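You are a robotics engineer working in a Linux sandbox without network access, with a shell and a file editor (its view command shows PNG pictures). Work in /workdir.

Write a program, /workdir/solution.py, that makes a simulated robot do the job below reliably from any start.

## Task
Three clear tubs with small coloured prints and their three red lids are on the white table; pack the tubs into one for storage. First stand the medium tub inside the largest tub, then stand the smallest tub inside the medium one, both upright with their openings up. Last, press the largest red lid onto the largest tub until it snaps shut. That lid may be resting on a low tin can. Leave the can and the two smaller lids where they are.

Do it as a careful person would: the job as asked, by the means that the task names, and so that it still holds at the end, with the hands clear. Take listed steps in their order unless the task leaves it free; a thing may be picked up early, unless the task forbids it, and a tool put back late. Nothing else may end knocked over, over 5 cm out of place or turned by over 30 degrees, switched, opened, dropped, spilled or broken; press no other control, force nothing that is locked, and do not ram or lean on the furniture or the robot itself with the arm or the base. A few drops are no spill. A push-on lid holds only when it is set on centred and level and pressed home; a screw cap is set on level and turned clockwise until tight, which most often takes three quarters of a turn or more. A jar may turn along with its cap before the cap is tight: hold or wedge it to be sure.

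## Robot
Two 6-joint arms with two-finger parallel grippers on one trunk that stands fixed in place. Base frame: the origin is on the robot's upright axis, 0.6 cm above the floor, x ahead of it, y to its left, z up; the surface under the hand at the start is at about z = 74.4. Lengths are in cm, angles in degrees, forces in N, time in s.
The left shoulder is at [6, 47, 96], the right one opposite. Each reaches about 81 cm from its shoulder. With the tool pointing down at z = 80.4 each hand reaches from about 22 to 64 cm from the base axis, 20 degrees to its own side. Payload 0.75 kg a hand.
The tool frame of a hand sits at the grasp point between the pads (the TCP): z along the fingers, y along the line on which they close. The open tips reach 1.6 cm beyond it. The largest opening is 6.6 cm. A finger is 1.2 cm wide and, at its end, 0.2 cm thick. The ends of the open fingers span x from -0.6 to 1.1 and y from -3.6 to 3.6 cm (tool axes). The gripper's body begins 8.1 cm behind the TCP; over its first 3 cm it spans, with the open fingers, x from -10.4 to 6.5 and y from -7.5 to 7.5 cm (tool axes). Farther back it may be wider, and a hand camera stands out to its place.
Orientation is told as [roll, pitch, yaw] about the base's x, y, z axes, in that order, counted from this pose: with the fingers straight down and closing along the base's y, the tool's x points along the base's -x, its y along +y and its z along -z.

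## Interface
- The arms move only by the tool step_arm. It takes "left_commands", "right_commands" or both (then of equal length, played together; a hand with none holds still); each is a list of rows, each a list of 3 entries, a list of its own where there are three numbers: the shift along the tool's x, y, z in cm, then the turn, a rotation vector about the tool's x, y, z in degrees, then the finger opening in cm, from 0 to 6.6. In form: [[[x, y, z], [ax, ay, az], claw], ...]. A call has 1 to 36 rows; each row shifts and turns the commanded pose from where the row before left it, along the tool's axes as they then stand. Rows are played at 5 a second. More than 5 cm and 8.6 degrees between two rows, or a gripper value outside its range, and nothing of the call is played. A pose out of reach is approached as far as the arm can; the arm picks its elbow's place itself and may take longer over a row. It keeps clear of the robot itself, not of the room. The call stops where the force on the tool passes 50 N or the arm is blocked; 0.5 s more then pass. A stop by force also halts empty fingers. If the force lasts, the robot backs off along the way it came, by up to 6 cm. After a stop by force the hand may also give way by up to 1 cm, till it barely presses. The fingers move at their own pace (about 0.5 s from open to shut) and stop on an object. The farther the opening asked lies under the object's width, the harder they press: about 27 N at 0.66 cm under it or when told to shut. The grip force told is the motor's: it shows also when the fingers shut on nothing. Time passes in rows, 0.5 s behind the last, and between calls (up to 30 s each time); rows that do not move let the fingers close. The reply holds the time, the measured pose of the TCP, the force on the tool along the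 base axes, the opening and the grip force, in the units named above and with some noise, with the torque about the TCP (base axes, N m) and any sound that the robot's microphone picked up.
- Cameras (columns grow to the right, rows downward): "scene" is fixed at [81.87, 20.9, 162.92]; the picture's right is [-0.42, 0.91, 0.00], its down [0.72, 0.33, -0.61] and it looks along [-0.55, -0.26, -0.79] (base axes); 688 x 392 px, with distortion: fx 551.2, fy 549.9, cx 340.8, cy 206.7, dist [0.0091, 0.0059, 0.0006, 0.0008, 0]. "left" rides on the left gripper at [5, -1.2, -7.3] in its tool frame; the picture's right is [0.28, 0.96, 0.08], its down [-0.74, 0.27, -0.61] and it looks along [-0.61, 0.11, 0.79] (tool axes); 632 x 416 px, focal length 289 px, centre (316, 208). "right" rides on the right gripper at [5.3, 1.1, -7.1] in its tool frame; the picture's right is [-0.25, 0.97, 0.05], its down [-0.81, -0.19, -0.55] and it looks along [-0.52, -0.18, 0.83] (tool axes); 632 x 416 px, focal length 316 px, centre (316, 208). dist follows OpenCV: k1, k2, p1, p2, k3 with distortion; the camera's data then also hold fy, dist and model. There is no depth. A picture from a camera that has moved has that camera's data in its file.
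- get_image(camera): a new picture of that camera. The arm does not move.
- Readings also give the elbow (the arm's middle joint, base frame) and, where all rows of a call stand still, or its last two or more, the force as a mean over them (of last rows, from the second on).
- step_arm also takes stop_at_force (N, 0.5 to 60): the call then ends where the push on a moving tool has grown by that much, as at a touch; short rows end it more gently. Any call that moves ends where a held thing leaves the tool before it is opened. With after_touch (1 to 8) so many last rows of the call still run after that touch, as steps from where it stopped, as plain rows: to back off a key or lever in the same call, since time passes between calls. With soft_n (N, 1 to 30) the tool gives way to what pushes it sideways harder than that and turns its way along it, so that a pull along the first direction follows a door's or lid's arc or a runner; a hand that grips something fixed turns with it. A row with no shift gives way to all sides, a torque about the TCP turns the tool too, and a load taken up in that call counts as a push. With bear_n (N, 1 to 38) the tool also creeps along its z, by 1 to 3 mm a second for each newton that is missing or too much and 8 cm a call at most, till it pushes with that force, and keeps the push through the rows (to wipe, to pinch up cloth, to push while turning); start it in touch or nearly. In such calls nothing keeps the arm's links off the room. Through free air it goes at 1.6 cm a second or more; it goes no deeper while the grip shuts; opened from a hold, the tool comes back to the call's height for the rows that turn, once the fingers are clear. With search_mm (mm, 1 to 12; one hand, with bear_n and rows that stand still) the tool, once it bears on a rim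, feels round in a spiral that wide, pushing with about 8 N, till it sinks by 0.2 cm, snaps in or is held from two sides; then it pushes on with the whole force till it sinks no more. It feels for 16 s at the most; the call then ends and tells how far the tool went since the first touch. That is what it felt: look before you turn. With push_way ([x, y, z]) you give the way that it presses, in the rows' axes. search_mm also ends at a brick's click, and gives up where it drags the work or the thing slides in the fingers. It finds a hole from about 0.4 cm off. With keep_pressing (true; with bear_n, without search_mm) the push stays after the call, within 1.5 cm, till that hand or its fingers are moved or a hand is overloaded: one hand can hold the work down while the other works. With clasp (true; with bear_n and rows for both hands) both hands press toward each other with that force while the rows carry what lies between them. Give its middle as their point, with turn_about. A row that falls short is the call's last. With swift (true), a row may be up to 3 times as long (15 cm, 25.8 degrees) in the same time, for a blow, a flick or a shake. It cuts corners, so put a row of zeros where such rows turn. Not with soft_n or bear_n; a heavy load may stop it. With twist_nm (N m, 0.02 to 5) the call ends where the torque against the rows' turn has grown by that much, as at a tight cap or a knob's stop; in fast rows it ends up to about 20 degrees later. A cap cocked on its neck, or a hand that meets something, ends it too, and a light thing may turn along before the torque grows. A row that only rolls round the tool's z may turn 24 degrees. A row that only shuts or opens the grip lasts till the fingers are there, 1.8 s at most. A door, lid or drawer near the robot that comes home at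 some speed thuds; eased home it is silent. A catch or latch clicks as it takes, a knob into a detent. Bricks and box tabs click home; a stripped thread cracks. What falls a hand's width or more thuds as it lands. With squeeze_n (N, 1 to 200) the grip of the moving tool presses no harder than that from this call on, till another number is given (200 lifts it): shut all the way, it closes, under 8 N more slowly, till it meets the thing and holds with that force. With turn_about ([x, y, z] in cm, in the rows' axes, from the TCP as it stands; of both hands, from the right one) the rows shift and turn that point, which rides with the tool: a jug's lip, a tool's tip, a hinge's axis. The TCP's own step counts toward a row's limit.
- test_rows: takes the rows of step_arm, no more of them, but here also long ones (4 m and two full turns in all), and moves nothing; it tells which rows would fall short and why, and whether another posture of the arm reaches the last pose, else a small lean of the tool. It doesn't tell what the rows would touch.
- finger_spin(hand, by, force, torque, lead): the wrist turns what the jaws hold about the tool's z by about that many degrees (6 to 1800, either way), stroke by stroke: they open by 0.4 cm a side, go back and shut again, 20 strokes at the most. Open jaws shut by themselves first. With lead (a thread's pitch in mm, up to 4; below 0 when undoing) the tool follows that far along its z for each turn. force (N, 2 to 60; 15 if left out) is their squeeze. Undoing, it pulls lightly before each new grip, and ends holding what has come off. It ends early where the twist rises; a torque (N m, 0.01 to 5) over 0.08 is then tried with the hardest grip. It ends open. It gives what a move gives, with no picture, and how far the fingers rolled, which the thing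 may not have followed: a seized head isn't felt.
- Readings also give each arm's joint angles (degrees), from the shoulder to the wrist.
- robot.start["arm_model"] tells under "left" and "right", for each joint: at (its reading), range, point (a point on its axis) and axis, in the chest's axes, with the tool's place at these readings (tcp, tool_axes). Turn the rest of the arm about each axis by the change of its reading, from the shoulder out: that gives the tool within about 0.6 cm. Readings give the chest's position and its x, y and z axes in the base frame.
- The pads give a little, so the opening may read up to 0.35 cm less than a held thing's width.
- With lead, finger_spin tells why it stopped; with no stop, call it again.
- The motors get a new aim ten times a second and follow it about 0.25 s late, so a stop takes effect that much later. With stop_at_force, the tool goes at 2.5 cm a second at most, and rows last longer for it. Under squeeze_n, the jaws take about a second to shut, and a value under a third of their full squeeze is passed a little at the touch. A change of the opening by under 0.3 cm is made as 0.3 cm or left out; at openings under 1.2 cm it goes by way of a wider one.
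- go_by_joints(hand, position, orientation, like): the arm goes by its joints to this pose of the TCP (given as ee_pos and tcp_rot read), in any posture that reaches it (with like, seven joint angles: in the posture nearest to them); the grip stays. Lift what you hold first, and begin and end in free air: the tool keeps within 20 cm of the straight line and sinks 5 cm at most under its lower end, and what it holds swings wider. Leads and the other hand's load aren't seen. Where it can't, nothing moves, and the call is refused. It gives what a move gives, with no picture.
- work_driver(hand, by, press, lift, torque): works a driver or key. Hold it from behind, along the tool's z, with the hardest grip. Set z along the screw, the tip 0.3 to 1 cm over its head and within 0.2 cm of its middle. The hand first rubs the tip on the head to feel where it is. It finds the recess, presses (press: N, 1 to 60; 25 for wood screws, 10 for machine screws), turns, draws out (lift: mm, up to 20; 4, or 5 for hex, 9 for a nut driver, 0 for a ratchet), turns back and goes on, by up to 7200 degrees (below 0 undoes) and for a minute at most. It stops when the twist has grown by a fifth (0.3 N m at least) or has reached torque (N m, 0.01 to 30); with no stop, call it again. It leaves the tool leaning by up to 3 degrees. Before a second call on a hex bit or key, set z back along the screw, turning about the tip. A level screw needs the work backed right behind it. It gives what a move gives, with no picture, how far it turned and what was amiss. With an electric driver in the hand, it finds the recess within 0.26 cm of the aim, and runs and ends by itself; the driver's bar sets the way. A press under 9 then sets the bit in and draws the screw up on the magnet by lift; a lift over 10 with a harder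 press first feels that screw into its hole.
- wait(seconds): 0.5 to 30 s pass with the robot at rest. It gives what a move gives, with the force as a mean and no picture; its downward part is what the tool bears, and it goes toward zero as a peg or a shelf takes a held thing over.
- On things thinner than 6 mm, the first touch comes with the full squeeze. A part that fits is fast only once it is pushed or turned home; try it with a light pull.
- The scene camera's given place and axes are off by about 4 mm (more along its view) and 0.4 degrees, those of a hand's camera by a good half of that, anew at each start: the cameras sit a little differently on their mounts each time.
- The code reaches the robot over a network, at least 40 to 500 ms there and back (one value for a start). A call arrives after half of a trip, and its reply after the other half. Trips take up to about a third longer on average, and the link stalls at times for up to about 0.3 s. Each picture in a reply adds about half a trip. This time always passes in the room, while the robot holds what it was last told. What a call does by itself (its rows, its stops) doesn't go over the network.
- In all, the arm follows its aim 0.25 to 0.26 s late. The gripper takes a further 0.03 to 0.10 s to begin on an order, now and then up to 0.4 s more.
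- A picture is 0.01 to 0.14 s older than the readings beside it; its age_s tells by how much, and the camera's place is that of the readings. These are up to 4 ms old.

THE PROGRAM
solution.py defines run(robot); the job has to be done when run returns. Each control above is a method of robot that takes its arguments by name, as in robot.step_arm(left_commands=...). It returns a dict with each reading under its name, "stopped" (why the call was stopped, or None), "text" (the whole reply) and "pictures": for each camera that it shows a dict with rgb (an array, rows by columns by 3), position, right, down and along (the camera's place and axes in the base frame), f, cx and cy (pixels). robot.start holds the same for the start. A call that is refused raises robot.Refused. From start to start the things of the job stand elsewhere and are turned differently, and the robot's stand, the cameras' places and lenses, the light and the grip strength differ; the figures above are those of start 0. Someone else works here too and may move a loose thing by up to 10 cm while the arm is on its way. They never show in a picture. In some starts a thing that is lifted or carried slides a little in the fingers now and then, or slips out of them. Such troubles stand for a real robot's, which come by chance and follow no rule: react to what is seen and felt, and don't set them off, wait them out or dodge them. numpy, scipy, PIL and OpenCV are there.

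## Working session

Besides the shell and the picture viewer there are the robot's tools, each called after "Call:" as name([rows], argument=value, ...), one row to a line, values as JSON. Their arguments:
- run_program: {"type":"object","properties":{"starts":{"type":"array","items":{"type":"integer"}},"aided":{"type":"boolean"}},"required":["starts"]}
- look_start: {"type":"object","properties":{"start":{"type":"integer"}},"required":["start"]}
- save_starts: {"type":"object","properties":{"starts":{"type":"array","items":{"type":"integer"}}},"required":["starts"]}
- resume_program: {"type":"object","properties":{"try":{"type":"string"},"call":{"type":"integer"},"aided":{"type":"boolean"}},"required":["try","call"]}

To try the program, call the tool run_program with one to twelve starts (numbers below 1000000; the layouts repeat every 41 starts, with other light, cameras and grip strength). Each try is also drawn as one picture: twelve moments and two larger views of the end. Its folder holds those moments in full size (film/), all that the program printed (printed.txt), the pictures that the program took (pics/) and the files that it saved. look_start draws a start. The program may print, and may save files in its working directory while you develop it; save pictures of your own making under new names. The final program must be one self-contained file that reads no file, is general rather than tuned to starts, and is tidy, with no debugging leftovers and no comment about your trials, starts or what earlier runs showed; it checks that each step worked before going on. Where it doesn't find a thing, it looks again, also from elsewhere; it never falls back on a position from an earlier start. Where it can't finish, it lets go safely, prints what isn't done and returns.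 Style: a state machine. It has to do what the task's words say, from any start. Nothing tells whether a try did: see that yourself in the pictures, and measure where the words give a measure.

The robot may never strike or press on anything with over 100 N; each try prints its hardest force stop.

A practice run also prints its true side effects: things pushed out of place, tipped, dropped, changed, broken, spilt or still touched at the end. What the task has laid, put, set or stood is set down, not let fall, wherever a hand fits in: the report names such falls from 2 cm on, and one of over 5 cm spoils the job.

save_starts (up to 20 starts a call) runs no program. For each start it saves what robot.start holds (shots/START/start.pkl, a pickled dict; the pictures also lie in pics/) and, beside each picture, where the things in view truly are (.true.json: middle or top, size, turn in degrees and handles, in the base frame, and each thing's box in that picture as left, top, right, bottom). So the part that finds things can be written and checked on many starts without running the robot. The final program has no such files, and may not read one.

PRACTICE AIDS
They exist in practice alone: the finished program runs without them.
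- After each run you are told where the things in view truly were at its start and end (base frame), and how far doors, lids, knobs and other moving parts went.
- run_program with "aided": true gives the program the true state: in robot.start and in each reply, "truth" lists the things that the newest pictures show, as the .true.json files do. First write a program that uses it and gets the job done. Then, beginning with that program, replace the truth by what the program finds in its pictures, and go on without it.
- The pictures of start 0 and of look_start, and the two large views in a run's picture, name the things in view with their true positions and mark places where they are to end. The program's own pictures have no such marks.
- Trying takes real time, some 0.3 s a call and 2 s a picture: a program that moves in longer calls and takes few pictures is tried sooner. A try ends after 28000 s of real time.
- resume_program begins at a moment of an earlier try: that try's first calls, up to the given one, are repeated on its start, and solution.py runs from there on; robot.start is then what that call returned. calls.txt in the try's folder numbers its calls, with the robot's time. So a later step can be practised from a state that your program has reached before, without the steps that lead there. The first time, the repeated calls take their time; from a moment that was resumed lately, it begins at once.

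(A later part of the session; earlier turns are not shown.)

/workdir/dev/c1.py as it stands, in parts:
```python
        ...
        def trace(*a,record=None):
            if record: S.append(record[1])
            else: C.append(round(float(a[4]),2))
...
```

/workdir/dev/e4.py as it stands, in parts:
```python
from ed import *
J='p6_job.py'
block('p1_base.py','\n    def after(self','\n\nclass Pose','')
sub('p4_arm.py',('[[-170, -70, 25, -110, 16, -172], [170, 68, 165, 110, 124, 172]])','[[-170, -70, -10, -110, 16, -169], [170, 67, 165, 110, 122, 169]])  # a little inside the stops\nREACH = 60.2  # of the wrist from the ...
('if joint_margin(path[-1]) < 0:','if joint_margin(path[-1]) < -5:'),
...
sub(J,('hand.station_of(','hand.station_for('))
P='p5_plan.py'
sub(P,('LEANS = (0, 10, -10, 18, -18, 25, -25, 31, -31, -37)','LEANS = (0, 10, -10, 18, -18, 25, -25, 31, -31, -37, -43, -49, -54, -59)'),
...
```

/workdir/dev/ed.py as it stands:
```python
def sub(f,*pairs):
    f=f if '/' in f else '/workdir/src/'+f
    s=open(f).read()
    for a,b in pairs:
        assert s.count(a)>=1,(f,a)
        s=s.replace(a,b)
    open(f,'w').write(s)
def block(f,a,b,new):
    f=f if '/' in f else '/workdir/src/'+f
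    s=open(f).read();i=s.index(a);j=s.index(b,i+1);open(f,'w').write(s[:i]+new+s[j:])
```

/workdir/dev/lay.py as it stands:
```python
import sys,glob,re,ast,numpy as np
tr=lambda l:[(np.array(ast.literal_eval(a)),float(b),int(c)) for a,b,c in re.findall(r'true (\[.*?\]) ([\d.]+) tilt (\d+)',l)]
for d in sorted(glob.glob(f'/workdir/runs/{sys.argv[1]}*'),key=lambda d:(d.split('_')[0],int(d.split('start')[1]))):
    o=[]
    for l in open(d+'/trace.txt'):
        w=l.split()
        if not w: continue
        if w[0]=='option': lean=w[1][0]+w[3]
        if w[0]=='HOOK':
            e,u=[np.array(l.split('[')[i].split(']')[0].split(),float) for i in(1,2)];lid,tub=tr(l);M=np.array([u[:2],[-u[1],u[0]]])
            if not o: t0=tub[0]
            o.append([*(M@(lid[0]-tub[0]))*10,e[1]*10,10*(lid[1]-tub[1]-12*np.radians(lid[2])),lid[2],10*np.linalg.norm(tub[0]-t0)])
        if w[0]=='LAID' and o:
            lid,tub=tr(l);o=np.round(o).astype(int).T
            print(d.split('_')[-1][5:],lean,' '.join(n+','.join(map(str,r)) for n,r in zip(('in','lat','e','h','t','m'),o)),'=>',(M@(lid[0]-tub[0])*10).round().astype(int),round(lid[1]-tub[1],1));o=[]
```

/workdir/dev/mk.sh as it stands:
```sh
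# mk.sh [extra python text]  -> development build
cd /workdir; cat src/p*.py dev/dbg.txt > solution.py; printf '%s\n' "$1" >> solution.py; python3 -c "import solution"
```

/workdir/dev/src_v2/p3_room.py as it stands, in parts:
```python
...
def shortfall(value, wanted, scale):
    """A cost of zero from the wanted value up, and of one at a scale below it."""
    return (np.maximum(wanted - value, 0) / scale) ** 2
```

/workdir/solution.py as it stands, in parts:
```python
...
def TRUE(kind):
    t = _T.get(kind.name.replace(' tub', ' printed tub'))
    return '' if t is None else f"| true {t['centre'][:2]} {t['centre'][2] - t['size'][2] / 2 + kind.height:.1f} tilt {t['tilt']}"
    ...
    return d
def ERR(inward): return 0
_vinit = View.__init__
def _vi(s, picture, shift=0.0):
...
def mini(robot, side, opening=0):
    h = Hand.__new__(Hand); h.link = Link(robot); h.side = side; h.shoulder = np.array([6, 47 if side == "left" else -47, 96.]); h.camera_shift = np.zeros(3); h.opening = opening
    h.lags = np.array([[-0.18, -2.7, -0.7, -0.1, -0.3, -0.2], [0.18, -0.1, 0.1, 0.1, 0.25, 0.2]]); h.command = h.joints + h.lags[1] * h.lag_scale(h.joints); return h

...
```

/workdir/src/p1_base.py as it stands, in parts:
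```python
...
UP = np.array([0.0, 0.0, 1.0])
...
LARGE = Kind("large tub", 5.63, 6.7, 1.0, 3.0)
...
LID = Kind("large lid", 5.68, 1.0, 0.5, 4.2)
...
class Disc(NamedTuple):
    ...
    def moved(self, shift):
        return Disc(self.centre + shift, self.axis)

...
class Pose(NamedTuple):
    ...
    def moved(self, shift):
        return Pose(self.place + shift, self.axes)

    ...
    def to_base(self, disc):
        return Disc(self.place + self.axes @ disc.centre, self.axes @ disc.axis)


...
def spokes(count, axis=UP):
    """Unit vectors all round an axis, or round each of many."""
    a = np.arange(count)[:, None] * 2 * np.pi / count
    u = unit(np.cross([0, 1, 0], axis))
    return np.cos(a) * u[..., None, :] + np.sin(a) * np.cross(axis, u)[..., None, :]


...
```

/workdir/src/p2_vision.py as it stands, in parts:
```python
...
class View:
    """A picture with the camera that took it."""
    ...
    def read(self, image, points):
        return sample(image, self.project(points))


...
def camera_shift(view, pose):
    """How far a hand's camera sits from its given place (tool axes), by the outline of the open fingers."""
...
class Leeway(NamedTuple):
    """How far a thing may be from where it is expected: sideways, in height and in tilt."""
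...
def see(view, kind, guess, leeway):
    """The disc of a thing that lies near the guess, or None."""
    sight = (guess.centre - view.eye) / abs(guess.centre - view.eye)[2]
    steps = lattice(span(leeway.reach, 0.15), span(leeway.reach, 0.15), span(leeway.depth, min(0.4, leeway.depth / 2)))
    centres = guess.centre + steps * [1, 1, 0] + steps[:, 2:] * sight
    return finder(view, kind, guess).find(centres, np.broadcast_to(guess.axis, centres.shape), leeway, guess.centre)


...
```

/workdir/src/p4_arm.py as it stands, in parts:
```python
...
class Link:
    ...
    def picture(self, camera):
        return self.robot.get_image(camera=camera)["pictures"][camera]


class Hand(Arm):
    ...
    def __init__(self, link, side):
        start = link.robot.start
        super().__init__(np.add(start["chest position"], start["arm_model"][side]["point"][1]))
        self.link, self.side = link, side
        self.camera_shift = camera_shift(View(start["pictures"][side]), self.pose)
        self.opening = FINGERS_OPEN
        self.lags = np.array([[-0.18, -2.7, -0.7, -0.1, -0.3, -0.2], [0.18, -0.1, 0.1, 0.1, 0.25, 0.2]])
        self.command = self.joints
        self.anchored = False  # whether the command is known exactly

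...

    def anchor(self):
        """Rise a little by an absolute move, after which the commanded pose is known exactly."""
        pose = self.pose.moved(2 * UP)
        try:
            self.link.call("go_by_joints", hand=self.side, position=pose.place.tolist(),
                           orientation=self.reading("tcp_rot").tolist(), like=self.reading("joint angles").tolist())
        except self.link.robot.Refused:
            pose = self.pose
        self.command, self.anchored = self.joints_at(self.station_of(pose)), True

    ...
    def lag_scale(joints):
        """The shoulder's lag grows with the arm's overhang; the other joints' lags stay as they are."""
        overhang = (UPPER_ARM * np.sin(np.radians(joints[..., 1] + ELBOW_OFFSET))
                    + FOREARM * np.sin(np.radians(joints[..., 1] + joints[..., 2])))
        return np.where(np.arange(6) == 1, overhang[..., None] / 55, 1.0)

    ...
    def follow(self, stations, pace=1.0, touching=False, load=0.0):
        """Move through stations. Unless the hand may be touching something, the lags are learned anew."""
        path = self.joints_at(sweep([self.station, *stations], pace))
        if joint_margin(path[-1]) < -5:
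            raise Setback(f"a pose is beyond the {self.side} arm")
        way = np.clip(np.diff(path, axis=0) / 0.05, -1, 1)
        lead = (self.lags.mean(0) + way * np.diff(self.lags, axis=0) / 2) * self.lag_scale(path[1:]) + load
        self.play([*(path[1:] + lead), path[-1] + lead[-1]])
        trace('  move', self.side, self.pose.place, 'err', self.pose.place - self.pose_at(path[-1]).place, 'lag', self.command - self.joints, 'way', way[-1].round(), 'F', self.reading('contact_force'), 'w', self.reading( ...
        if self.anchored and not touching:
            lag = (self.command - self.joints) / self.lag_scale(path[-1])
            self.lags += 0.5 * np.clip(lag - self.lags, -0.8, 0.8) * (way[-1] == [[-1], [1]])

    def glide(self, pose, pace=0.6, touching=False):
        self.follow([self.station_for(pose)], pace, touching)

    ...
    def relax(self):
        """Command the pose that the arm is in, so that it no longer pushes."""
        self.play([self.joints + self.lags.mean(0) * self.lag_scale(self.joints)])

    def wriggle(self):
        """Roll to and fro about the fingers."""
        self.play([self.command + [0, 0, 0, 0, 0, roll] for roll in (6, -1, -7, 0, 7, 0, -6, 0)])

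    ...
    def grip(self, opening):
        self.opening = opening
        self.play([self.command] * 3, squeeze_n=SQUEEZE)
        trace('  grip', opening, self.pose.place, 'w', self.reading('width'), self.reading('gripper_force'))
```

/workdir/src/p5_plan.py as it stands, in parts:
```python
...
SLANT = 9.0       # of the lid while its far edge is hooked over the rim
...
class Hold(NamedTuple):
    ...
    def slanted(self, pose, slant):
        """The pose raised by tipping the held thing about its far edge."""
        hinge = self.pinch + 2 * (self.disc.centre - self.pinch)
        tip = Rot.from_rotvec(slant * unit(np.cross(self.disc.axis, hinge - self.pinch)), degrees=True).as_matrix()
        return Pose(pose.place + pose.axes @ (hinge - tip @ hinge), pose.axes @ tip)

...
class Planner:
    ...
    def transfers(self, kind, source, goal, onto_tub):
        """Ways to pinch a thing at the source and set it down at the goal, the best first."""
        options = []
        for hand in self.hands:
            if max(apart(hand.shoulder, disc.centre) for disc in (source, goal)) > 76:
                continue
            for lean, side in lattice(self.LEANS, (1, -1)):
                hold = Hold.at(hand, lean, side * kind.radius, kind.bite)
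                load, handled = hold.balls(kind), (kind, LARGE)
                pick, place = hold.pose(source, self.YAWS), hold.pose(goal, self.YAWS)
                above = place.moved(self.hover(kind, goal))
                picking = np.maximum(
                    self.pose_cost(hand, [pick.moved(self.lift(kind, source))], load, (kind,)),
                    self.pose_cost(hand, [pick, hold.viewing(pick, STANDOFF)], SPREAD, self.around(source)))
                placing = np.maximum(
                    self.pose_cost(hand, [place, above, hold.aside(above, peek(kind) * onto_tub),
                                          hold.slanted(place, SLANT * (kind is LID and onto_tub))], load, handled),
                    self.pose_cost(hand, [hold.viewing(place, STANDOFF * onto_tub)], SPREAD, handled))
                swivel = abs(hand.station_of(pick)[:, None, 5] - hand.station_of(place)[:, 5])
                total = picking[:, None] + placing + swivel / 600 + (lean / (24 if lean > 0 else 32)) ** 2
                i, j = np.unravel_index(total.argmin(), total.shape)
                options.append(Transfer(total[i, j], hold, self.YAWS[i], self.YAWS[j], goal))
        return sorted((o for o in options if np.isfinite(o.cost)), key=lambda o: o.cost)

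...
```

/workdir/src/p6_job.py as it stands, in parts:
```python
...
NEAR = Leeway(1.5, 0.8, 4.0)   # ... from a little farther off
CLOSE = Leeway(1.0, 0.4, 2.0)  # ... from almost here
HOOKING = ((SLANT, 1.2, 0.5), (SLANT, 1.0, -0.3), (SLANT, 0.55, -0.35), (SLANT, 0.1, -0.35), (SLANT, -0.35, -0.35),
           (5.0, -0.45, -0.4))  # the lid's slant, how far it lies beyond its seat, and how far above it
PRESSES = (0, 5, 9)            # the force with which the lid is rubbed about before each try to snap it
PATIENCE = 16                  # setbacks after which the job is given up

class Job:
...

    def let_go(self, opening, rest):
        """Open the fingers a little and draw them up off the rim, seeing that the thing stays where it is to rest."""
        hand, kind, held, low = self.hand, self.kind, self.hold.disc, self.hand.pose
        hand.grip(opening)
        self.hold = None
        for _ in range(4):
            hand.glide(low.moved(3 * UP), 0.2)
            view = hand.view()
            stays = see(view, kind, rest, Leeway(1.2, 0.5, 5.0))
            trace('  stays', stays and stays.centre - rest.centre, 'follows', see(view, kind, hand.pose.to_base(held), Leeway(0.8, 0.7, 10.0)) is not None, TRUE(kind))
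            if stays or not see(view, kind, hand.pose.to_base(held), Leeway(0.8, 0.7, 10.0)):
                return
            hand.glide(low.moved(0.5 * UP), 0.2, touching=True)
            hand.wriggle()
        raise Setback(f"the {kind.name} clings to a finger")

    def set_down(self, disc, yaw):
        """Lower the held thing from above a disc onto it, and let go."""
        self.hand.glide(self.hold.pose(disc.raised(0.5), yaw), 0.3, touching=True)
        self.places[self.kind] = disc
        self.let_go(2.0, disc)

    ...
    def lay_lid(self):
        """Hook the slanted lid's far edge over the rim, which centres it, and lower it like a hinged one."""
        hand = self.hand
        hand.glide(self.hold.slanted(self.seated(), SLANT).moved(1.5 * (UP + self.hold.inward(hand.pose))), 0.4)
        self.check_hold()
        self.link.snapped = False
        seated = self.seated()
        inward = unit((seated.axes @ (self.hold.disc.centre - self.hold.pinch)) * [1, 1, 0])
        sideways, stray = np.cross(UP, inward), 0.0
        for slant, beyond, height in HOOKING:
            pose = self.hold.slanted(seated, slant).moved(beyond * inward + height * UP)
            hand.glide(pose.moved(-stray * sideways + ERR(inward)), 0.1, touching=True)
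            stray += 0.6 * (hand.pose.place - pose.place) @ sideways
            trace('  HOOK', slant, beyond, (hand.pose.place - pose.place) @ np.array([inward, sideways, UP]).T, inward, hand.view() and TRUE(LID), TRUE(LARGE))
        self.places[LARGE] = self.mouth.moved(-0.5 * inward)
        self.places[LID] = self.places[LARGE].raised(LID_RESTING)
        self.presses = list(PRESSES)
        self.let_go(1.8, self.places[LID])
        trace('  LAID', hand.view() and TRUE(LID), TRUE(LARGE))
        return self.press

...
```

```bash
cd /workdir; cp -r src dev/src_v3; cd dev; cat > g1.py <<'E'
from ed import *
sub('p4_arm.py',
('''        self.camera_shift = camera_shift(View(start["pictures"][side]), self.pose)
''','''        self.first_view, self.first_pose = View(start["pictures"][side]), self.pose
        self.camera_shift = camera_shift(self.first_view, self.first_pose)
'''),
('''        self.lags = np.array([[-0.18, -2.7, -0.7, -0.1, -0.3, -0.2], [0.18, -0.1, 0.1, 0.1, 0.25, 0.2]])
''','''        self.sag = np.array([0, -1.6, -0.48, 0, 0, 0])                  # the part of each joint's lag that is steady
        self.friction = np.array([0.15, 1.34, 0.42, 0.14, 0.18, 0.15])  # and the part that goes with its way
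'''),
('''        lead = (self.lags.mean(0) + way * np.diff(self.lags, axis=0) / 2) * self.lag_scale(path[1:]) + load
''','''        lead = (self.sag + way * self.friction) * self.lag_scale(path[1:]) + load
'''),
('''            lag = (self.command - self.joints) / self.lag_scale(path[-1])
            self.lags += 0.5 * np.clip(lag - self.lags, -0.8, 0.8) * (way[-1] == [[-1], [1]])
''','''            miss = np.clip(path[-1] - self.joints, -0.8, 0.8) * (abs(way[-1]) == 1)
            self.sag += 0.14 * miss
            self.friction += 0.04 * miss * way[-1]
'''),
("self.lags.mean(0) * self.lag_scale(self.joints)","self.sag * self.lag_scale(self.joints)"),
('''    def anchor(self):''','''    def share_in_view(self, disc, radius):
        """How much of a ring, given in tool axes, lies within the camera's picture."""
        ring = self.first_pose.to_base(disc)
        whole = np.ones(self.first_view.rgb.shape[:2], np.float32)
        return self.first_view.read(whole, ring.centre + radius * spokes(60, ring.axis)).mean()

    def anchor(self):'''))
sub('p5_plan.py',
('''                total = picking[:, None] + placing + swivel / 600 + (lean / (24 if lean > 0 else 32)) ** 2
''','''                blindness = shortfall(hand.share_in_view(hold.disc, kind.radius + 0.3), 0.85, 0.2 if kind is LID else 0.4)
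                total = picking[:, None] + placing + swivel / 600 + blindness + (lean / (20 if lean > 0 else 32)) ** 2
'''))
block('p6_job.py','HOOKING = ','PATIENCE','''HOOKING = (  # the lid's slant, how far it lies beyond its seat, and how far above it
    (SLANT, 1.1, 0.5), (SLANT, 1.0, -0.3), (SLANT, -0.1, -0.4), (5.0, -0.1, -0.4))
PRESSES = (0, 5)  # the force with which the lid is rubbed about before each try to snap it
''')
sub('p6_job.py',("PATIENCE = 16                  #","PATIENCE = 16     #"))
block('p6_job.py','        sideways, stray = ','        self.places[LID] = self','''        for slant, beyond, height in HOOKING:
            pose = self.hold.slanted(seated, slant).moved(beyond * inward + height * UP)
            hand.glide(pose, 0.1, touching=True)
            trace('  HOOK', slant, beyond, (hand.pose.place - pose.place) @ np.array([inward, np.cross(UP, inward), UP]).T, inward, hand.view() and TRUE(LID), TRUE(LARGE))
        self.places[LARGE] = self.mouth.moved(-0.3 * inward)
''')
block('p6_job.py','    def let_go','    def set_down','''    def let_go(self, opening, rest):
        """Open the fingers a little and draw them up off the rim, seeing that the thing does not come along."""
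        hand, kind, low = self.hand, self.kind, self.hand.pose
        hand.grip(opening)
        self.hold = None
        for _ in range(4):
            lying = see(hand.view(), kind, rest, Leeway(1.2, 0.8, 6.0)) or rest
            hand.glide(low.moved(1.5 * UP), 0.2, touching=True)
            view = hand.view()
            trace('  stays', lying.centre - rest.centre, see(view, kind, lying, STILL) and 1, 'follows', see(view, kind, lying.moved(1.5 * UP), Leeway(0.8, 0.7, 10.0)) is not None, TRUE(kind))
            if see(view, kind, lying, STILL) or not see(view, kind, lying.moved(1.5 * UP), Leeway(0.8, 0.7, 10.0)):
                break
            hand.glide(low, 0.2, touching=True)
            hand.wriggle()
        hand.glide(low.moved(3 * UP), 0.3)

''')
sub('p6_job.py',('''CLOSE = Leeway(1.0, 0.4, 2.0)  # ... from almost here
''','''CLOSE = Leeway(1.0, 0.4, 2.0)  # ... from almost here
STILL = Leeway(0.3, 0.25, 1.5)  # ... a moment ago
'''))
sub('/workdir/dev/dbg.txt',("h.lags = np.array([[-0.18, -2.7, -0.7, -0.1, -0.3, -0.2], [0.18, -0.1, 0.1, 0.1, 0.25, 0.2]]); h.command = h.joints + h.lags[1] * h.lag_scale(h.joints); return h",
"h.sag = np.array([0, -1.6, -0.48, 0, 0, 0]); h.friction = np.array([0.15, 1.34, 0.42, 0.14, 0.18, 0.15]); h.anchored = False; h.command = h.joints + (h.sag + h.friction * [0, 1, 0, 0, 0, 0]) * h.lag_scale(h.joints); return h"),("def ERR(inward): return 0\n",""))
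E
python3 g1.py; cd ..; sed -n '47,52p' runs/023_start6/calls.txt | cut -c1-150; grep -n -m1 -B12 -A12 "grip 1.0" runs/023_start6/trace.txt | grep -v "cand\|found\|  view" | cut -c1-200;  grep -n "option\|stays\|grip 1.0" runs/023_start6/trace.txt runs/023_start16/trace.txt| cut -c1-160
```

```text
47 70.5 s step_arm
48 72.0 s step_arm
49 72.0 s get_image
50 74.0 s step_arm
51 76.2 s step_arm
52 76.2 s get_image
132-  berth [ 0.3 -0.3  1. ] 0.2
133-  move right [42.05 -6.6  88.79] err [-0.05  0.09 -0.01] lag [ 0.05 -0.66 -0.49 -0.35  0.51  0.19] way [ 1.  1.  1. -1. -1.  1.] F [6.2 7.6 4.8] w 0.26 j4 55
134-  move right [41.96 -6.84 84.08] err [-0.14 -0.15 -0.32] lag [-0.12 -0.71  0.07 -0.12 -0.54  0.01] way [-0.  1.  1. -1. -1.  1.] F [-3.  -3.8  4.8] w 0.26 j4 59
135-  move right [42.05 -6.71 82.48] err [-0.05 -0.02 -0.12] lag [-0.16 -0.24 -0.41 -0.02  0.31  0.1 ] way [-0.  1.  1.  0. -1.  1.] F [2.7 4.1 5.6] w 0.26 j4 60
142-  held (([-0.02,  0.02,  0.32]), ([ 0.64, -3.71,  0.12])) | true [44.9, -10.1] 82.0 tilt 1
143-  low [-0.05 -0.02 -0.12] None | true [44.8, -9.8] 81.5 tilt 0
144:  grip 1.0 [42.06 -6.72 82.48] w 0.9 0.2
145-  move right [42.13 -6.69 85.6 ] err [0.08 0.02 0.12] lag [-0.01 -3.13 -0.83 -0.09  0.2  -0.39] way [ 0. -1. -1.  0.  1. -1.] F [-0.3 -0.3 -8.9] w 0.9 j4 58
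runs/023_start6/trace.txt:18:  option right 0.01 0 [ 0.27 -4.68  0.65] [25.52 41.77  5.14  0.    0.    4.48] [45.2 -9.2 80.8]
runs/023_start6/trace.txt:63:  option right 0.0 0 [ 0.27 -4.68  0.65] [27.85 50.73  5.14  0.    0.   -7.85] [ 44.63 -10.09  80.92]
runs/023_start6/trace.txt:144:  grip 1.0 [42.06 -6.72 82.48] w 0.9 0.2
runs/023_start6/trace.txt:157:  stays [-0.96  0.45  0.07] follows True | true [44.7, -9.6] 84.7 tilt 4
runs/023_start6/trace.txt:168:  option right 0.01 0 [0.27 3.53 0.65] [56.79 39.06  3.94  0.    0.    3.21] [ 44.35 -10.11  79.92]
runs/023_start6/trace.txt:248:  grip 1.0 [ 46.75 -11.87  81.13] w 1.0 0.0
runs/023_start6/trace.txt:256:  stays [-0.56  0.41 -0.09] follows True | true [44.2, -9.3] 79.7 tilt 0
runs/023_start6/trace.txt:269:  option left 2.5 -43 [0.14 5.68 1.23] [-16.68  45.12  -2.07   0.    43.   106.68] [44.46 -9.96 82.62]
runs/023_start6/trace.txt:375:  stays [-0.05  0.1   0.04] follows True | true [45.2, -9.4] 82.5 tilt 3
runs/023_start16/trace.txt:18:  option right 1.97 -37 [0.37 4.68 0.84] [  11.16   52.39    0.88    0.     37.   -121.16] [62.  -9.6 80.8]
runs/023_start16/trace.txt:67:  option right 1.9 31 [ 0.25 -4.68  0.79] [ 20.71  48.21   2.41   0.   -31.    39.29] [61.9  -9.59 81.71]
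runs/023_start16/trace.txt:165:  grip 1.0 [57.82 -8.34 83.39] w 0.94 0.0
runs/023_start16/trace.txt:179:  stays None follows False | true [59.9, -12.5] 81.5 tilt 0
runs/023_start16/trace.txt:197:  option right 1.4 25 [0.34 3.53 0.74] [ 38.38  54.25   2.2    0.   -25.    61.62] [ 60.05 -12.03  80.7 ]
runs/023_start16/trace.txt:300:  grip 1.0 [ 60.06 -15.53  82.28] w 1.04 0.2
runs/023_start16/trace.txt:309:  stays [-0.68  0.45  0.03] follows True | true [59.2, -12.1] 80.6 tilt 0
runs/023_start16/trace.txt:326:  option left 6.14 -25 [ 0.01 -5.68  1.15] [-30.6   50.83   1.62  -0.    25.   120.6 ] [42.   -9.   76.94]
runs/023_start16/trace.txt:372:  stays [ 0.22  0.12 -0.29] follows True | true [42.4, -8.5] 76.7 tilt 0
runs/023_start16/trace.txt:376:  option right 1.38 25 [0.53 5.68 1.15] [ 35.45  52.85   0.29   0.   -25.    64.55] [ 59.94 -12.33  83.26]
runs/023_start16/trace.txt:504:  stays [ 0.2  -0.07 -0.04] follows False | true [60.3, -12.7] 83.2 tilt 0
```

```bash
cd /workdir; sh dev/mk.sh '
def MAIN(robot):
    j = Job.__new__(Job); j.hand = h = mini(robot, "right"); j.todo = [MEDIUM]
    h.view(); t = _T["large printed tub"]; c = np.r_[t["centre"][:2], t["centre"][2] - t["size"][2] / 2 + 5.8]
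    big = see(h.view(), LARGE, Disc(c + 0.9 * UP), ROUGH); trace("big", big, TRUE(LARGE))
    j.let_go(1.0, big.raised(-0.9) if big else Disc(c))
    h.glide(h.pose.moved(4 * UP)); h.view(); trace("END", TRUE(MEDIUM), TRUE(LARGE))
'
```

```text
(no output)
```

Call:
resume_program(try="023_start6", call=49, aided=true)

```text
start 6: the program ran to its end; ended at 79 s after 9 calls; force stops 0; side effects: none; picture: runs/027_start6/film.png
truly, at the start (base frame, cm): medium printed tub middle [45.4, -33.8, 77.6], turned 16.0 degrees; tub large top [44.8, -9.8, 75.1], turned 176.0 degrees; small printed tub middle [24.0, -13.3, 77.0], turned 110.0 degrees; tub medium top [45.4, -33.8, 75.1], turned 16.0 degrees; large printed tub middle [44.8, -9.8, 78.2], turned 176.0 degrees; large lid middle [42.7, 18.4, 78.8], turned -101.0 degrees; can of tuna middle [42.7, 18.4, 76.7], turned -101.0 degrees; kitchen roll middle [56.2, -55.6, 86.3], turned -53.0 degrees; porridge oats box middle [41.8, -61.7, 85.8], turned -109.0 degrees; medium lid middle [61.1, -38.3, 75.3], turned -46.0 degrees; small lid middle [62.4, -18.8, 75.3], turned -131.0 degrees; funnel middle [71.1, -4.5, 81.1], turned -163.0 degrees
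truly, at the end (base frame, cm): medium printed tub middle [44.5, -9.7, 77.9], turned 39.0 degrees; tub large top [44.8, -9.7, 75.1], turned 176.0 degrees; small printed tub middle [24.0, -13.3, 77.0], turned 110.0 degrees; tub medium top [44.5, -9.7, 75.4], turned 39.0 degrees; large printed tub middle [44.8, -9.7, 78.2], turned 176.0 degrees; large lid middle [42.7, 18.4, 78.8], turned -101.0 degrees; small lid middle [62.4, -18.8, 75.3], turned -131.0 degrees; can of tuna middle [42.7, 18.4, 76.7], turned -101.0 degrees; funnel middle [71.1, -4.5, 81.1], turned -163.0 degrees; kitchen scale tare button middle [32.8, 57.0, 76.7], slid to -0.0 (shut 0.0, open 0.2); kitchen scale middle [42.5, 60.3, 75.7], turned -104.0 degrees; medium lid middle [61.1, -38.3, 75.3], turned -46.0 degrees
truly, parts that move: kitchen scale tare button slides from 0 (shut) to 2 (open) mm: -0 at the start, -0 to -0 on the way, -0 at the end
```

```bash
cd /workdir; grep -v "cand\|found\|  view" runs/027*/trace.txt | cut -c1-150
```

```text
big Disc(centre=([ 46.11, -10.59,  81.42]), axis=([-0.04, -0.02,  1.  ])) | true [44.8, -9.8] 81.5 tilt 0
  grip 1.0 [42.07 -6.7  82.49] w 0.9 0.1
  move right [42.   -6.81 83.78] err [-0.06 -0.12 -0.21] lag [ 0.03 -3.05 -1.11  0.07  0.17 -0.34] way [ 0. -1. -1.  0.  1. -1.] F [ 0.  -0.7 -8.7] w 
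  stays [-1.43  0.38  0.54] 1 follows True | true [44.5, -9.7] 80.6 tilt 0
  move right [42.04 -6.79 85.37] err [-0.02 -0.1  -0.12] lag [ 0.05 -2.99 -1.04  0.13  0.14 -0.33] way [ 0. -1. -1.  1.  1. -1.] F [-1.  -0.9 -8.7] w 
  move right [41.99 -6.92 89.2 ] err [-0.05 -0.13 -0.17] lag [ 0.04 -3.07 -0.99  0.07 -0.04 -0.48] way [-0. -1. -1.  1.  1. -1.] F [-0.7 -0.9 -8.9] w 
END | true [44.5, -9.7] 80.6 tilt 0 | true [44.8, -9.7] 81.5 tilt 0
```

```bash
cd /workdir; sh dev/mk.sh 'PATIENCE=7'; sed -i 's/12\*np.radians/6*np.radians/' dev/lay.py
```

```text
(no output)
```

Call:
run_program(starts=[17,18,19,20,21,22,23,24,25,26,27,28], aided=true)

```text
start 17: the program ran to its end; ended at 247 s after 145 calls; force stops 0; side effects: none; picture: runs/028_start17/film.png
truly, at the start (base frame, cm): medium printed tub middle [52.4, -25.3, 77.5], turned -154.0 degrees; tub large top [64.7, 11.7, 75.0], turned 157.0 degrees; small printed tub middle [54.1, 1.0, 76.9], turned 52.0 degrees; tub medium top [52.4, -25.3, 75.0], turned -154.0 degrees; large printed tub middle [64.7, 11.7, 78.1], turned 157.0 degrees; large lid middle [54.2, 25.9, 78.6], turned -91.0 degrees; can of tuna middle [54.2, 25.9, 76.6], turned -91.0 degrees; washing-up liquid pump middle [66.1, 35.6, 92.6], slid to -0.0 (shut 0.0, open 1.3); washing-up liquid middle [67.3, 35.9, 82.0], turned -73.0 degrees
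truly, at the end (base frame, cm): medium printed tub middle [64.7, 11.5, 77.8], turned -122.0 degrees; large printed tub middle [64.7, 11.8, 78.1], turned 156.0 degrees; porridge oats box middle [47.4, -61.4, 85.1], turned -17.0 degrees; kitchen scale tare button middle [35.7, 63.6, 76.6], slid to -0.0 (shut 0.0, open 0.2); kitchen scale middle [45.8, 61.9, 75.6], turned -132.0 degrees; washing-up liquid pump middle [66.1, 35.6, 92.6], slid to -0.0 (shut 0.0, open 1.3); can of tuna middle [54.1, 25.9, 76.6], turned -91.0 degrees
truly, parts that move: washing-up liquid pump slides from 0 (shut) to 13 (open) mm: -0 at the start, -0 to -0 on the way, -0 at the end; kitchen scale tare button slides from 0 (shut) to 2 (open) mm: -0 at the start, -0 to -0 on the way, -0 at the end
Done: the tubs are nested and the lid is snapped on.

start 18: the program ran to its end; ended at 187 s after 129 calls; force stops 0; side effects: none; picture: runs/028_start18/film.png
truly, at the start (base frame, cm): medium printed tub middle [48.4, -21.4, 78.3], turned -52.0 degrees; tub large top [47.5, 5.8, 75.8], turned -76.0 degrees; small printed tub middle [26.3, 0.3, 77.7], turned 38.0 degrees; tub medium top [48.4, -21.4, 75.8], turned -52.0 degrees; large printed tub middle [47.5, 5.8, 78.9], turned -76.0 degrees; large lid middle [40.0, 31.6, 79.5], turned -141.0 degrees; can of tuna middle [40.0, 31.6, 77.4], turned -141.0 degrees; small lid middle [61.6, -4.1, 76.0], turned -119.0 degrees; medium lid middle [65.8, -23.2, 76.0], turned -65.0 degrees; washing-up liquid pump middle [73.2, -31.3, 93.4], slid to -0.0 (shut 0.0, open 1.3)
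truly, at the end (base frame, cm): medium printed tub middle [46.8, 6.2, 78.6], turned 15.0 degrees; large printed tub middle [47.1, 5.8, 78.9], turned -72.0 degrees; can of tuna middle [40.0, 31.6, 77.4], turned -141.0 degrees; porridge oats box middle [58.8, -48.3, 85.8], turned 77.0 degrees; kitchen scale middle [28.7, 71.1, 76.4], turned -72.0 degrees
truly, parts that move: washing-up liquid pump slides from 0 (shut) to 13 (open) mm: -0 at the start, -0 to -0 on the way, -0 at the end
Done: the tubs are nested and the lid is snapped on.

start 19: the program ran to its end; ended at 231 s after 149 calls; force stops 0; side effects: none; picture: runs/028_start19/film.png
truly, at the start (base frame, cm): medium printed tub middle [50.5, -16.0, 78.4], turned -81.0 degrees; tub large top [56.5, 2.1, 75.9], turned -155.0 degrees; small printed tub middle [40.1, -14.7, 77.8], turned -82.0 degrees; tub medium top [50.5, -16.0, 75.9], turned -81.0 degrees; large printed tub middle [56.5, 2.1, 79.0], turned -155.0 degrees; large lid middle [58.3, 16.8, 79.5], turned -89.0 degrees; can of tuna middle [58.3, 16.8, 77.5], turned -89.0 degrees
truly, at the end (base frame, cm): medium printed tub middle [56.3, 2.2, 78.7], turned -141.0 degrees; small printed tub middle [56.7, 2.3, 78.4], turned 49.0 degrees; large printed tub middle [56.3, 2.5, 79.0], turned -156.0 degrees; kitchen scale tare button middle [33.0, 59.4, 77.5], slid to -0.0 (shut 0.0, open 0.2); kitchen scale middle [40.9, 65.9, 76.5], turned -84.0 degrees
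truly, parts that move: kitchen scale tare button slides from 0 (shut) to 2 (open) mm: -0 at the start, -0 to -0 on the way, -0 at the end
approach: the small tub is not seen where it was
Done: the tubs are nested and the lid is snapped on.

start 20: the program ran to its end; ended at 190 s after 128 calls; force stops 0; side effects: none; picture: runs/028_start20/film.png
truly, at the start (base frame, cm): medium printed tub middle [42.2, -31.0, 78.0], turned -82.0 degrees; tub large top [48.3, -6.1, 75.5], turned -87.0 degrees; small printed tub middle [26.1, -14.9, 77.4], turned -149.0 degrees; tub medium top [42.2, -31.0, 75.5], turned -82.0 degrees; large printed tub middle [48.3, -6.1, 78.6], turned -87.0 degrees; large lid middle [44.1, 23.8, 79.2], turned -67.0 degrees; can of tuna middle [44.1, 23.8, 77.1], turned -67.0 degrees; kitchen roll middle [69.3, -7.1, 86.7], turned -173.0 degrees
truly, at the end (base frame, cm): medium printed tub middle [48.0, -6.8, 78.3], turned -51.0 degrees; small printed tub middle [47.6, -6.6, 78.0], turned 120.0 degrees; large printed tub middle [48.1, -6.3, 78.6], turned -82.0 degrees; porridge oats box middle [51.9, -56.5, 86.1], turned -24.0 degrees; kitchen scale tare button middle [26.6, 60.9, 77.1], slid to -0.0 (shut 0.0, open 0.2); kitchen scale middle [35.4, 66.1, 76.1], turned -92.0 degrees; can of tuna middle [44.1, 23.8, 77.1], turned -67.0 degrees
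truly, parts that move: kitchen scale tare button slides from 0 (shut) to 2 (open) mm: -0 at the start, -0 to -0 on the way, -0 at the end
Done: the tubs are nested and the lid is snapped on.

start 21: the program ran to its end; ended at 285 s after 146 calls; force stops 0; side effects: none; picture: runs/028_start21/film.png
truly, at the start (base frame, cm): medium printed tub middle [43.4, -23.5, 77.6], turned 126.0 degrees; tub large top [46.0, 5.2, 75.1], turned -52.0 degrees; small printed tub middle [30.8, -9.8, 77.0], turned -82.0 degrees; tub medium top [43.4, -23.5, 75.1], turned 126.0 degrees; large printed tub middle [46.0, 5.2, 78.2], turned -52.0 degrees; large lid middle [48.9, 29.2, 78.7], turned -140.0 degrees; can of tuna middle [49.0, 29.2, 76.7], turned -140.0 degrees; small lid middle [60.8, -0.4, 75.3], turned -38.0 degrees; medium lid middle [58.9, -19.3, 75.3], turned -119.0 degrees
truly, at the end (base frame, cm): large printed tub middle [46.3, 5.4, 78.2], turned -52.0 degrees; porridge oats box middle [53.0, -54.9, 86.4], turned -14.0 degrees; kitchen scale tare button middle [33.8, 65.0, 76.7], slid to -0.0 (shut 0.0, open 0.2); can of tuna middle [48.9, 29.2, 76.7], turned -140.0 degrees; kitchen scale middle [42.8, 69.9, 75.7], turned -94.0 degrees; kitchen roll middle [64.6, -35.9, 86.3], turned 161.0 degrees
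truly, parts that move: kitchen scale tare button slides from 0 (shut) to 2 (open) mm: -0 at the start, -0 to -0 on the way, -0 at the end
approach: the small tub is not seen where it was
Done: the tubs are nested and the lid is snapped on.

start 22: the program ran to its end; ended at 264 s after 150 calls; force stops 0; side effects: none; picture: runs/028_start22/film.png
truly, at the start (base frame, cm): medium printed tub middle [45.9, -22.0, 77.9], turned 146.0 degrees; tub large top [49.3, -2.1, 75.4], turned 121.0 degrees; small printed tub middle [26.7, 7.3, 77.3], turned 114.0 degrees; tub medium top [45.9, -22.0, 75.4], turned 146.0 degrees; large printed tub middle [49.3, -2.1, 78.5], turned 121.0 degrees; large lid middle [43.9, 26.5, 79.1], turned -130.0 degrees; can of tuna middle [43.9, 26.5, 77.0], turned -130.0 degrees; small lid middle [64.9, 2.0, 75.6], turned -122.0 degrees; medium lid middle [66.1, -17.0, 75.6], turned -99.0 degrees
truly, at the end (base frame, cm): medium printed tub middle [50.2, -2.2, 78.2], turned 111.0 degrees; tub large top [49.7, -2.3, 75.4], turned 121.0 degrees; small printed tub middle [50.7, -2.6, 77.9], turned 50.0 degrees; tub medium top [50.2, -2.2, 75.7], turned 111.0 degrees; large printed tub middle [49.7, -2.3, 78.5], turned 121.0 degrees; kitchen scale middle [37.5, 65.2, 76.0], turned -99.0 degrees; can of tuna middle [43.9, 26.5, 77.0], turned -130.0 degrees
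scout: the large tub is not seen where it was
scout: the large tub is not seen where it was
Done: the tubs are nested and the lid is snapped on.

start 23: the program ran to its end; ended at 253 s after 159 calls; force stops 0; side effects: none; picture: runs/028_start23/film.png
truly, at the start (base frame, cm): medium printed tub middle [45.7, -23.2, 77.3], turned -8.0 degrees; tub large top [50.0, -2.6, 74.8], turned 97.0 degrees; small printed tub middle [28.1, -4.0, 76.7], turned -91.0 degrees; tub medium top [45.7, -23.2, 74.8], turned -8.0 degrees; large printed tub middle [50.0, -2.6, 77.9], turned 97.0 degrees; large lid middle [56.2, 16.1, 78.5], turned -84.0 degrees; can of tuna middle [56.2, 16.1, 76.4], turned -84.0 degrees; small lid middle [60.5, -10.3, 75.0], turned -96.0 degrees; medium lid middle [60.8, -28.8, 75.0], turned -95.0 degrees
truly, at the end (base frame, cm): medium printed tub middle [50.4, -3.4, 77.6], turned 46.0 degrees; large printed tub middle [49.9, -3.4, 77.9], turned 99.0 degrees; kitchen scale tare button middle [38.0, 48.8, 76.4], slid to -0.0 (shut 0.0, open 0.2); porridge oats box middle [54.4, -60.8, 86.0], turned -62.0 degrees; kitchen scale middle [40.1, 58.8, 75.4], turned -44.0 degrees
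truly, parts that move: kitchen scale tare button slides from 0 (shut) to 2 (open) mm: -0 at the start, -0 to -0 on the way, -0 at the end
carry: the left arm stopped in row 8 (left hand): the held thing left the tool; the commanded pose is now the measured one
Done: the tubs are nested and the lid is snapped on.

start 24: the program ran to its end; ended at 235 s after 148 calls; force stops 0; side effects: none; picture: runs/028_start24/film.png
truly, at the start (base frame, cm): medium printed tub middle [53.7, -21.6, 77.4], turned -26.0 degrees; tub large top [46.7, 5.2, 74.9], turned 94.0 degrees; small printed tub middle [24.2, -9.6, 76.8], turned -58.0 degrees; tub medium top [53.7, -21.6, 74.9], turned -26.0 degrees; large printed tub middle [46.7, 5.2, 78.0], turned 94.0 degrees; large lid middle [43.5, 22.5, 78.6], turned -33.0 degrees; can of tuna middle [43.5, 22.5, 76.5], turned -33.0 degrees; porridge oats box middle [44.9, -51.4, 84.8], turned -64.0 degrees; small lid middle [66.5, 2.4, 75.1], turned -46.0 degrees
truly, at the end (base frame, cm): medium printed tub middle [46.4, 5.3, 77.7], turned 70.0 degrees; small printed tub middle [46.5, 5.2, 77.4], turned -11.0 degrees; large printed tub middle [46.7, 5.0, 78.0], turned 95.0 degrees; porridge oats box middle [44.9, -51.4, 84.8], turned -64.0 degrees; washing-up liquid pump middle [61.2, -47.2, 92.5], slid to -0.0 (shut 0.0, open 1.3); kitchen scale middle [27.9, 71.0, 75.5], turned -87.0 degrees; washing-up liquid middle [60.2, -47.9, 81.9], turned 126.0 degrees; can of tuna middle [43.6, 22.5, 76.5], turned -33.0 degrees
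truly, parts that move: washing-up liquid pump slides from 0 (shut) to 13 (open) mm: -0 at the start, -0 to -0 on the way, -0 at the end
grasp: the right arm stopped in row 9 (right hand): the held thing left the tool; the commanded pose is now the measured one
Done: the tubs are nested and the lid is snapped on.

start 25: the program ran to its end; ended at 210 s after 149 calls; force stops 1, the hardest at 50 N; side effects: none; picture: runs/028_start25/film.png
truly, at the start (base frame, cm): medium printed tub middle [60.5, -3.3, 77.7], turned 28.0 degrees; tub large top [59.0, 20.7, 75.2], turned 164.0 degrees; small printed tub middle [37.2, -5.6, 77.1], turned -132.0 degrees; large printed tub middle [59.0, 20.7, 78.3], turned 164.0 degrees; large lid middle [44.8, 31.0, 78.9], turned -91.0 degrees; can of tuna middle [44.8, 31.0, 76.8], turned -91.0 degrees; microwave door middle [57.0, -101.5, 106.0], turned to 0.0 degrees (shut 0.0, open 100.0)
truly, at the end (base frame, cm): medium printed tub middle [59.7, 20.1, 78.0], turned 71.0 degrees; tub large top [59.3, 20.1, 75.2], turned 164.0 degrees; small printed tub middle [59.4, 19.6, 77.7], turned -132.0 degrees; large printed tub middle [59.3, 20.1, 78.3], turned 164.0 degrees; can of tuna middle [44.8, 31.0, 76.8], turned -91.0 degrees; kitchen scale middle [24.9, 71.4, 75.8], turned -86.0 degrees
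truly, parts that move: microwave door turns from 0 (shut) to 100 (open) degrees: 0 at the start, 0 to 0 on the way, 0 at the end
press: the lid does not snap
Done: the tubs are nested and the lid is snapped on.

start 26: the program ran to its end; ended at 217 s after 153 calls; force stops 1, the hardest at 50 N; side effects: none; picture: runs/028_start26/film.png
truly, at the start (base frame, cm): medium printed tub middle [55.1, -12.1, 77.4], turned -84.0 degrees; tub large top [42.4, 12.5, 74.9], turned -59.0 degrees; small printed tub middle [38.5, -13.6, 76.8], turned 96.0 degrees; tub medium top [55.1, -12.1, 74.9], turned -84.0 degrees; large printed tub middle [42.4, 12.5, 78.0], turned -59.0 degrees; large lid middle [42.5, 33.2, 78.6], turned -110.0 degrees; can of tuna middle [42.5, 33.2, 76.5], turned -110.0 degrees; funnel middle [68.1, 26.7, 80.9], turned 163.0 degrees; small lid middle [66.4, 1.1, 75.1], turned -72.0 degrees; medium lid middle [70.5, -15.9, 75.1], turned -131.0 degrees
truly, at the end (base frame, cm): medium printed tub middle [41.5, 14.1, 77.7], turned -36.0 degrees; small printed tub middle [41.8, 13.4, 77.4], turned 75.0 degrees; large printed tub middle [41.6, 13.7, 78.0], turned -62.0 degrees; can of tuna middle [42.5, 33.1, 76.5], turned -110.0 degrees; porridge oats box middle [60.4, -44.4, 86.3], turned -84.0 degrees; kitchen scale middle [28.5, 73.4, 75.5], turned -83.0 degrees; large lid middle [41.6, 13.7, 81.2], turned -127.0 degrees
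press: the lid does not snap
Done: the tubs are nested and the lid is snapped on.

start 27: the program ran to its end; ended at 161 s after 124 calls; force stops 0; side effects: none; picture: runs/028_start27/film.png
truly, at the start (base frame, cm): medium printed tub middle [43.8, -9.0, 77.8], turned -146.0 degrees; tub large top [45.1, 10.4, 75.3], turned -63.0 degrees; small printed tub middle [24.1, 3.0, 77.2], turned -14.0 degrees; tub medium top [43.8, -9.0, 75.3], turned -146.0 degrees; large printed tub middle [45.1, 10.4, 78.4], turned -63.0 degrees; large lid middle [42.6, 29.1, 79.0], turned -69.0 degrees; small lid middle [60.9, 0.9, 75.5], turned -118.0 degrees; washing-up liquid pump middle [62.0, 34.6, 92.9], slid to -0.0 (shut 0.0, open 1.3); can of tuna middle [42.6, 29.1, 76.9], turned -69.0 degrees; medium lid middle [59.9, -16.5, 75.5], turned -127.0 degrees; washing-up liquid middle [61.9, 33.4, 82.3], turned 179.0 degrees; funnel middle [64.2, -31.8, 81.2], turned -72.0 degrees
truly, at the end (base frame, cm): medium printed tub middle [45.1, 10.7, 78.1], turned -96.0 degrees; small printed tub middle [44.7, 10.7, 77.8], turned 67.0 degrees; large printed tub middle [44.6, 10.5, 78.4], turned -63.0 degrees; porridge oats box middle [58.4, -53.5, 86.0], turned -44.0 degrees; washing-up liquid pump middle [62.0, 34.6, 92.9], slid to -0.0 (shut 0.0, open 1.3); can of tuna middle [42.6, 29.0, 76.9], turned -69.0 degrees
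truly, parts that move: washing-up liquid pump slides from 0 (shut) to 13 (open) mm: -0 at the start, -0 to -0 on the way, -0 at the end; kitchen scale tare button slides from 0 (shut) to 2 (open) mm: -0 at the start, -0 to -0 on the way, -0 at the end
Done: the tubs are nested and the lid is snapped on.

start 28: the program ran to its end; ended at 175 s after 127 calls; force stops 0; side effects: none; picture: runs/028_start28/film.png
truly, at the start (base frame, cm): medium printed tub middle [42.3, -25.7, 77.9], turned 106.0 degrees; tub large top [46.1, 5.1, 75.4], turned 71.0 degrees; small printed tub middle [26.4, -4.8, 77.3], turned -73.0 degrees; tub medium top [42.3, -25.7, 75.4], turned 106.0 degrees; large printed tub middle [46.1, 5.1, 78.5], turned 71.0 degrees; large lid middle [46.2, 24.5, 79.1], turned -126.0 degrees; can of tuna middle [46.2, 24.5, 77.0], turned -126.0 degrees; washing-up liquid pump middle [69.6, 15.9, 93.0], slid to -0.0 (shut 0.0, open 1.3); small lid middle [65.1, -15.7, 75.6], turned -78.0 degrees
truly, at the end (base frame, cm): large printed tub middle [45.4, 5.2, 78.5], turned 70.0 degrees; porridge oats box middle [51.3, -51.1, 86.1], turned 4.0 degrees; kitchen scale tare button middle [21.9, 59.2, 77.0], slid to -0.0 (shut 0.0, open 0.2); kitchen scale middle [30.3, 64.9, 76.0], turned -89.0 degrees; can of tuna middle [46.2, 24.5, 77.0], turned -126.0 degrees
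truly, parts that move: washing-up liquid pump slides from 0 (shut) to 13 (open) mm: -0 at the start, -0 to -0 on the way, -0 at the end; kitchen scale tare button slides from 0 (shut) to 2 (open) mm: -0 at the start, -0 to -0 on the way, -0 at the end
Done: the tubs are nested and the lid is snapped on.
```

```bash
cd /workdir; python3 dev/sm.py 028; python3 dev/lay.py 028
```

```text
028_start17 |r0(5.9) put_down |l-43(2.9) |l-43(2.7) |l-43(3.8) LAID@55(0.0,0.0,0.7,t0) F14:snap1 => Done: th
028_start18 |r-37(1.9) |l10(0.5) |l10(0.4) LAID@48(-0.1,0.1,0.9,t2) F22:snap1 => Done: th
028_start19 |r-43(4.1) |r-43(3.1) !!24:approach small tub is not seen where it was!! |r-43(3.3) |l-43(3.2) LAID@56(0.0,0.0,0.7,t0) F10:snap1 => Done: th
028_start20 |r10(0.6) |r-18(0.7) |l-43(2.7) LAID@48(0.0,0.0,0.8,t0) F18:snap1 => Done: th
028_start21 |r-31(1.7) |l-18(1.2) !!24:approach small tub is not seen where it was!! |r-31(1.9) |l-18(0.7) LAID@56(0.0,0.0,0.7,t0) F14:snap1 => Done: th
028_start22 !!7:scout large tub is not seen where it was!! !!12:scout large tub is not seen where it was!! |r-25(1.0) |r-31(1.4) |l-43(4.8) LAID@58(-0.1,-0.2,1.0,t3) F18:snap1 => Done: th
028_start23 |r18(1.0) inm@20T |r18(1.0) stays@30:FT |l-37(3.4) !!41:carry left arm stopped in row 8 (left hand): held thing left tool!! |l-37(2.7) LAID@59(-0.1,-0.2,0.9,t2) F6:snap1 => Done: th
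028_start24 |r-37(1.9) !!10:grasp right arm stopped in row 9 (right hand): held thing left tool!! |r-37(1.9) |l10(0.9) |l-18(0.7) LAID@56(0.1,0.0,0.8,t0) F10:snap1 => Done: th
028_start25 |l-49(3.8) |l10(0.8) |l10(0.7) LAID@48(-0.3,-0.1,1.0,t2) F32:snap0 !!51:press lid does not snap!! NUDGED@54(0.0,0.0,0.5,t0) F18:snap1 => Done: th
028_start26 |r-37(3.5) |l-37(2.3) |l0(0.0) LAID@48(0.3,0.2,1.0,t2) F32:snap0 !!51:press lid does not snap!! NUDGED@54(0.0,0.0,0.5,t0) F32:snap1 => Done: th
028_start27 |l-31(1.4) |l0(0.3) |l0(0.2) LAID@48(0.1,0.2,0.9,t2) F10:snap1 => Done: th
028_start28 |r25(1.9) |l10(0.5) |l10(0.4) LAID@48(0.1,0.0,0.8,t0) F18:snap1 => Done: th
17 l-43 in8,8,1,1 lat-1,-1,0,-1 e0,-1,0,-1 h12,7,8,7 t9,8,7,2 m0,0,4,4 => [0 0] 0.7
18 l10 in11,11,1,0 lat1,2,1,1 e-1,0,-1,1 h19,8,11,9 t6,6,6,2 m0,0,0,1 => [0 1] 0.9
19 l-43 in11,11,3,0 lat-2,-2,-2,-1 e0,0,0,0 h15,6,7,7 t8,8,6,2 m0,0,2,3 => [0 0] 0.7
20 l-43 in12,12,1,0 lat-3,-3,-2,-1 e-1,-1,0,-1 h10,7,9,7 t9,7,6,2 m0,0,1,1 => [0 0] 0.8
21 l-18 in9,9,1,1 lat1,1,0,0 e0,0,0,0 h14,7,8,8 t8,8,7,3 m0,0,3,3 => [0 0] 0.7
22 l-43 in12,11,1,2 lat1,2,0,1 e-1,0,-1,0 h14,7,7,9 t7,7,6,2 m0,0,1,2 => [2 0] 1.0
23 l-37 in11,11,2,1 lat-1,0,0,0 e0,0,0,0 h12,7,6,8 t8,7,7,2 m0,0,1,2 => [2 0] 0.9
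24 l-18 in12,11,0,0 lat0,0,1,0 e0,0,1,1 h12,6,7,8 t9,8,7,3 m0,0,0,0 => [-1  0] 0.8
25 l10 in9,9,-2,-2 lat1,1,0,1 e1,2,0,1 h15,7,12,11 t8,8,6,3 m0,0,0,0 => [-3  1] 1.0
26 l0 in11,9,3,4 lat5,4,2,-1 e0,0,1,0 h11,7,8,13 t8,6,5,1 m0,0,6,6 => [ 4 -1] 1.0
27 l0 in8,7,1,2 lat3,3,0,0 e2,2,-2,1 h12,7,6,7 t9,9,8,4 m0,0,4,5 => [2 0] 0.9
28 l10 in9,8,0,0 lat2,2,1,0 e0,0,0,1 h17,7,10,8 t7,8,7,2 m0,0,1,3 => [1 0] 0.8
```

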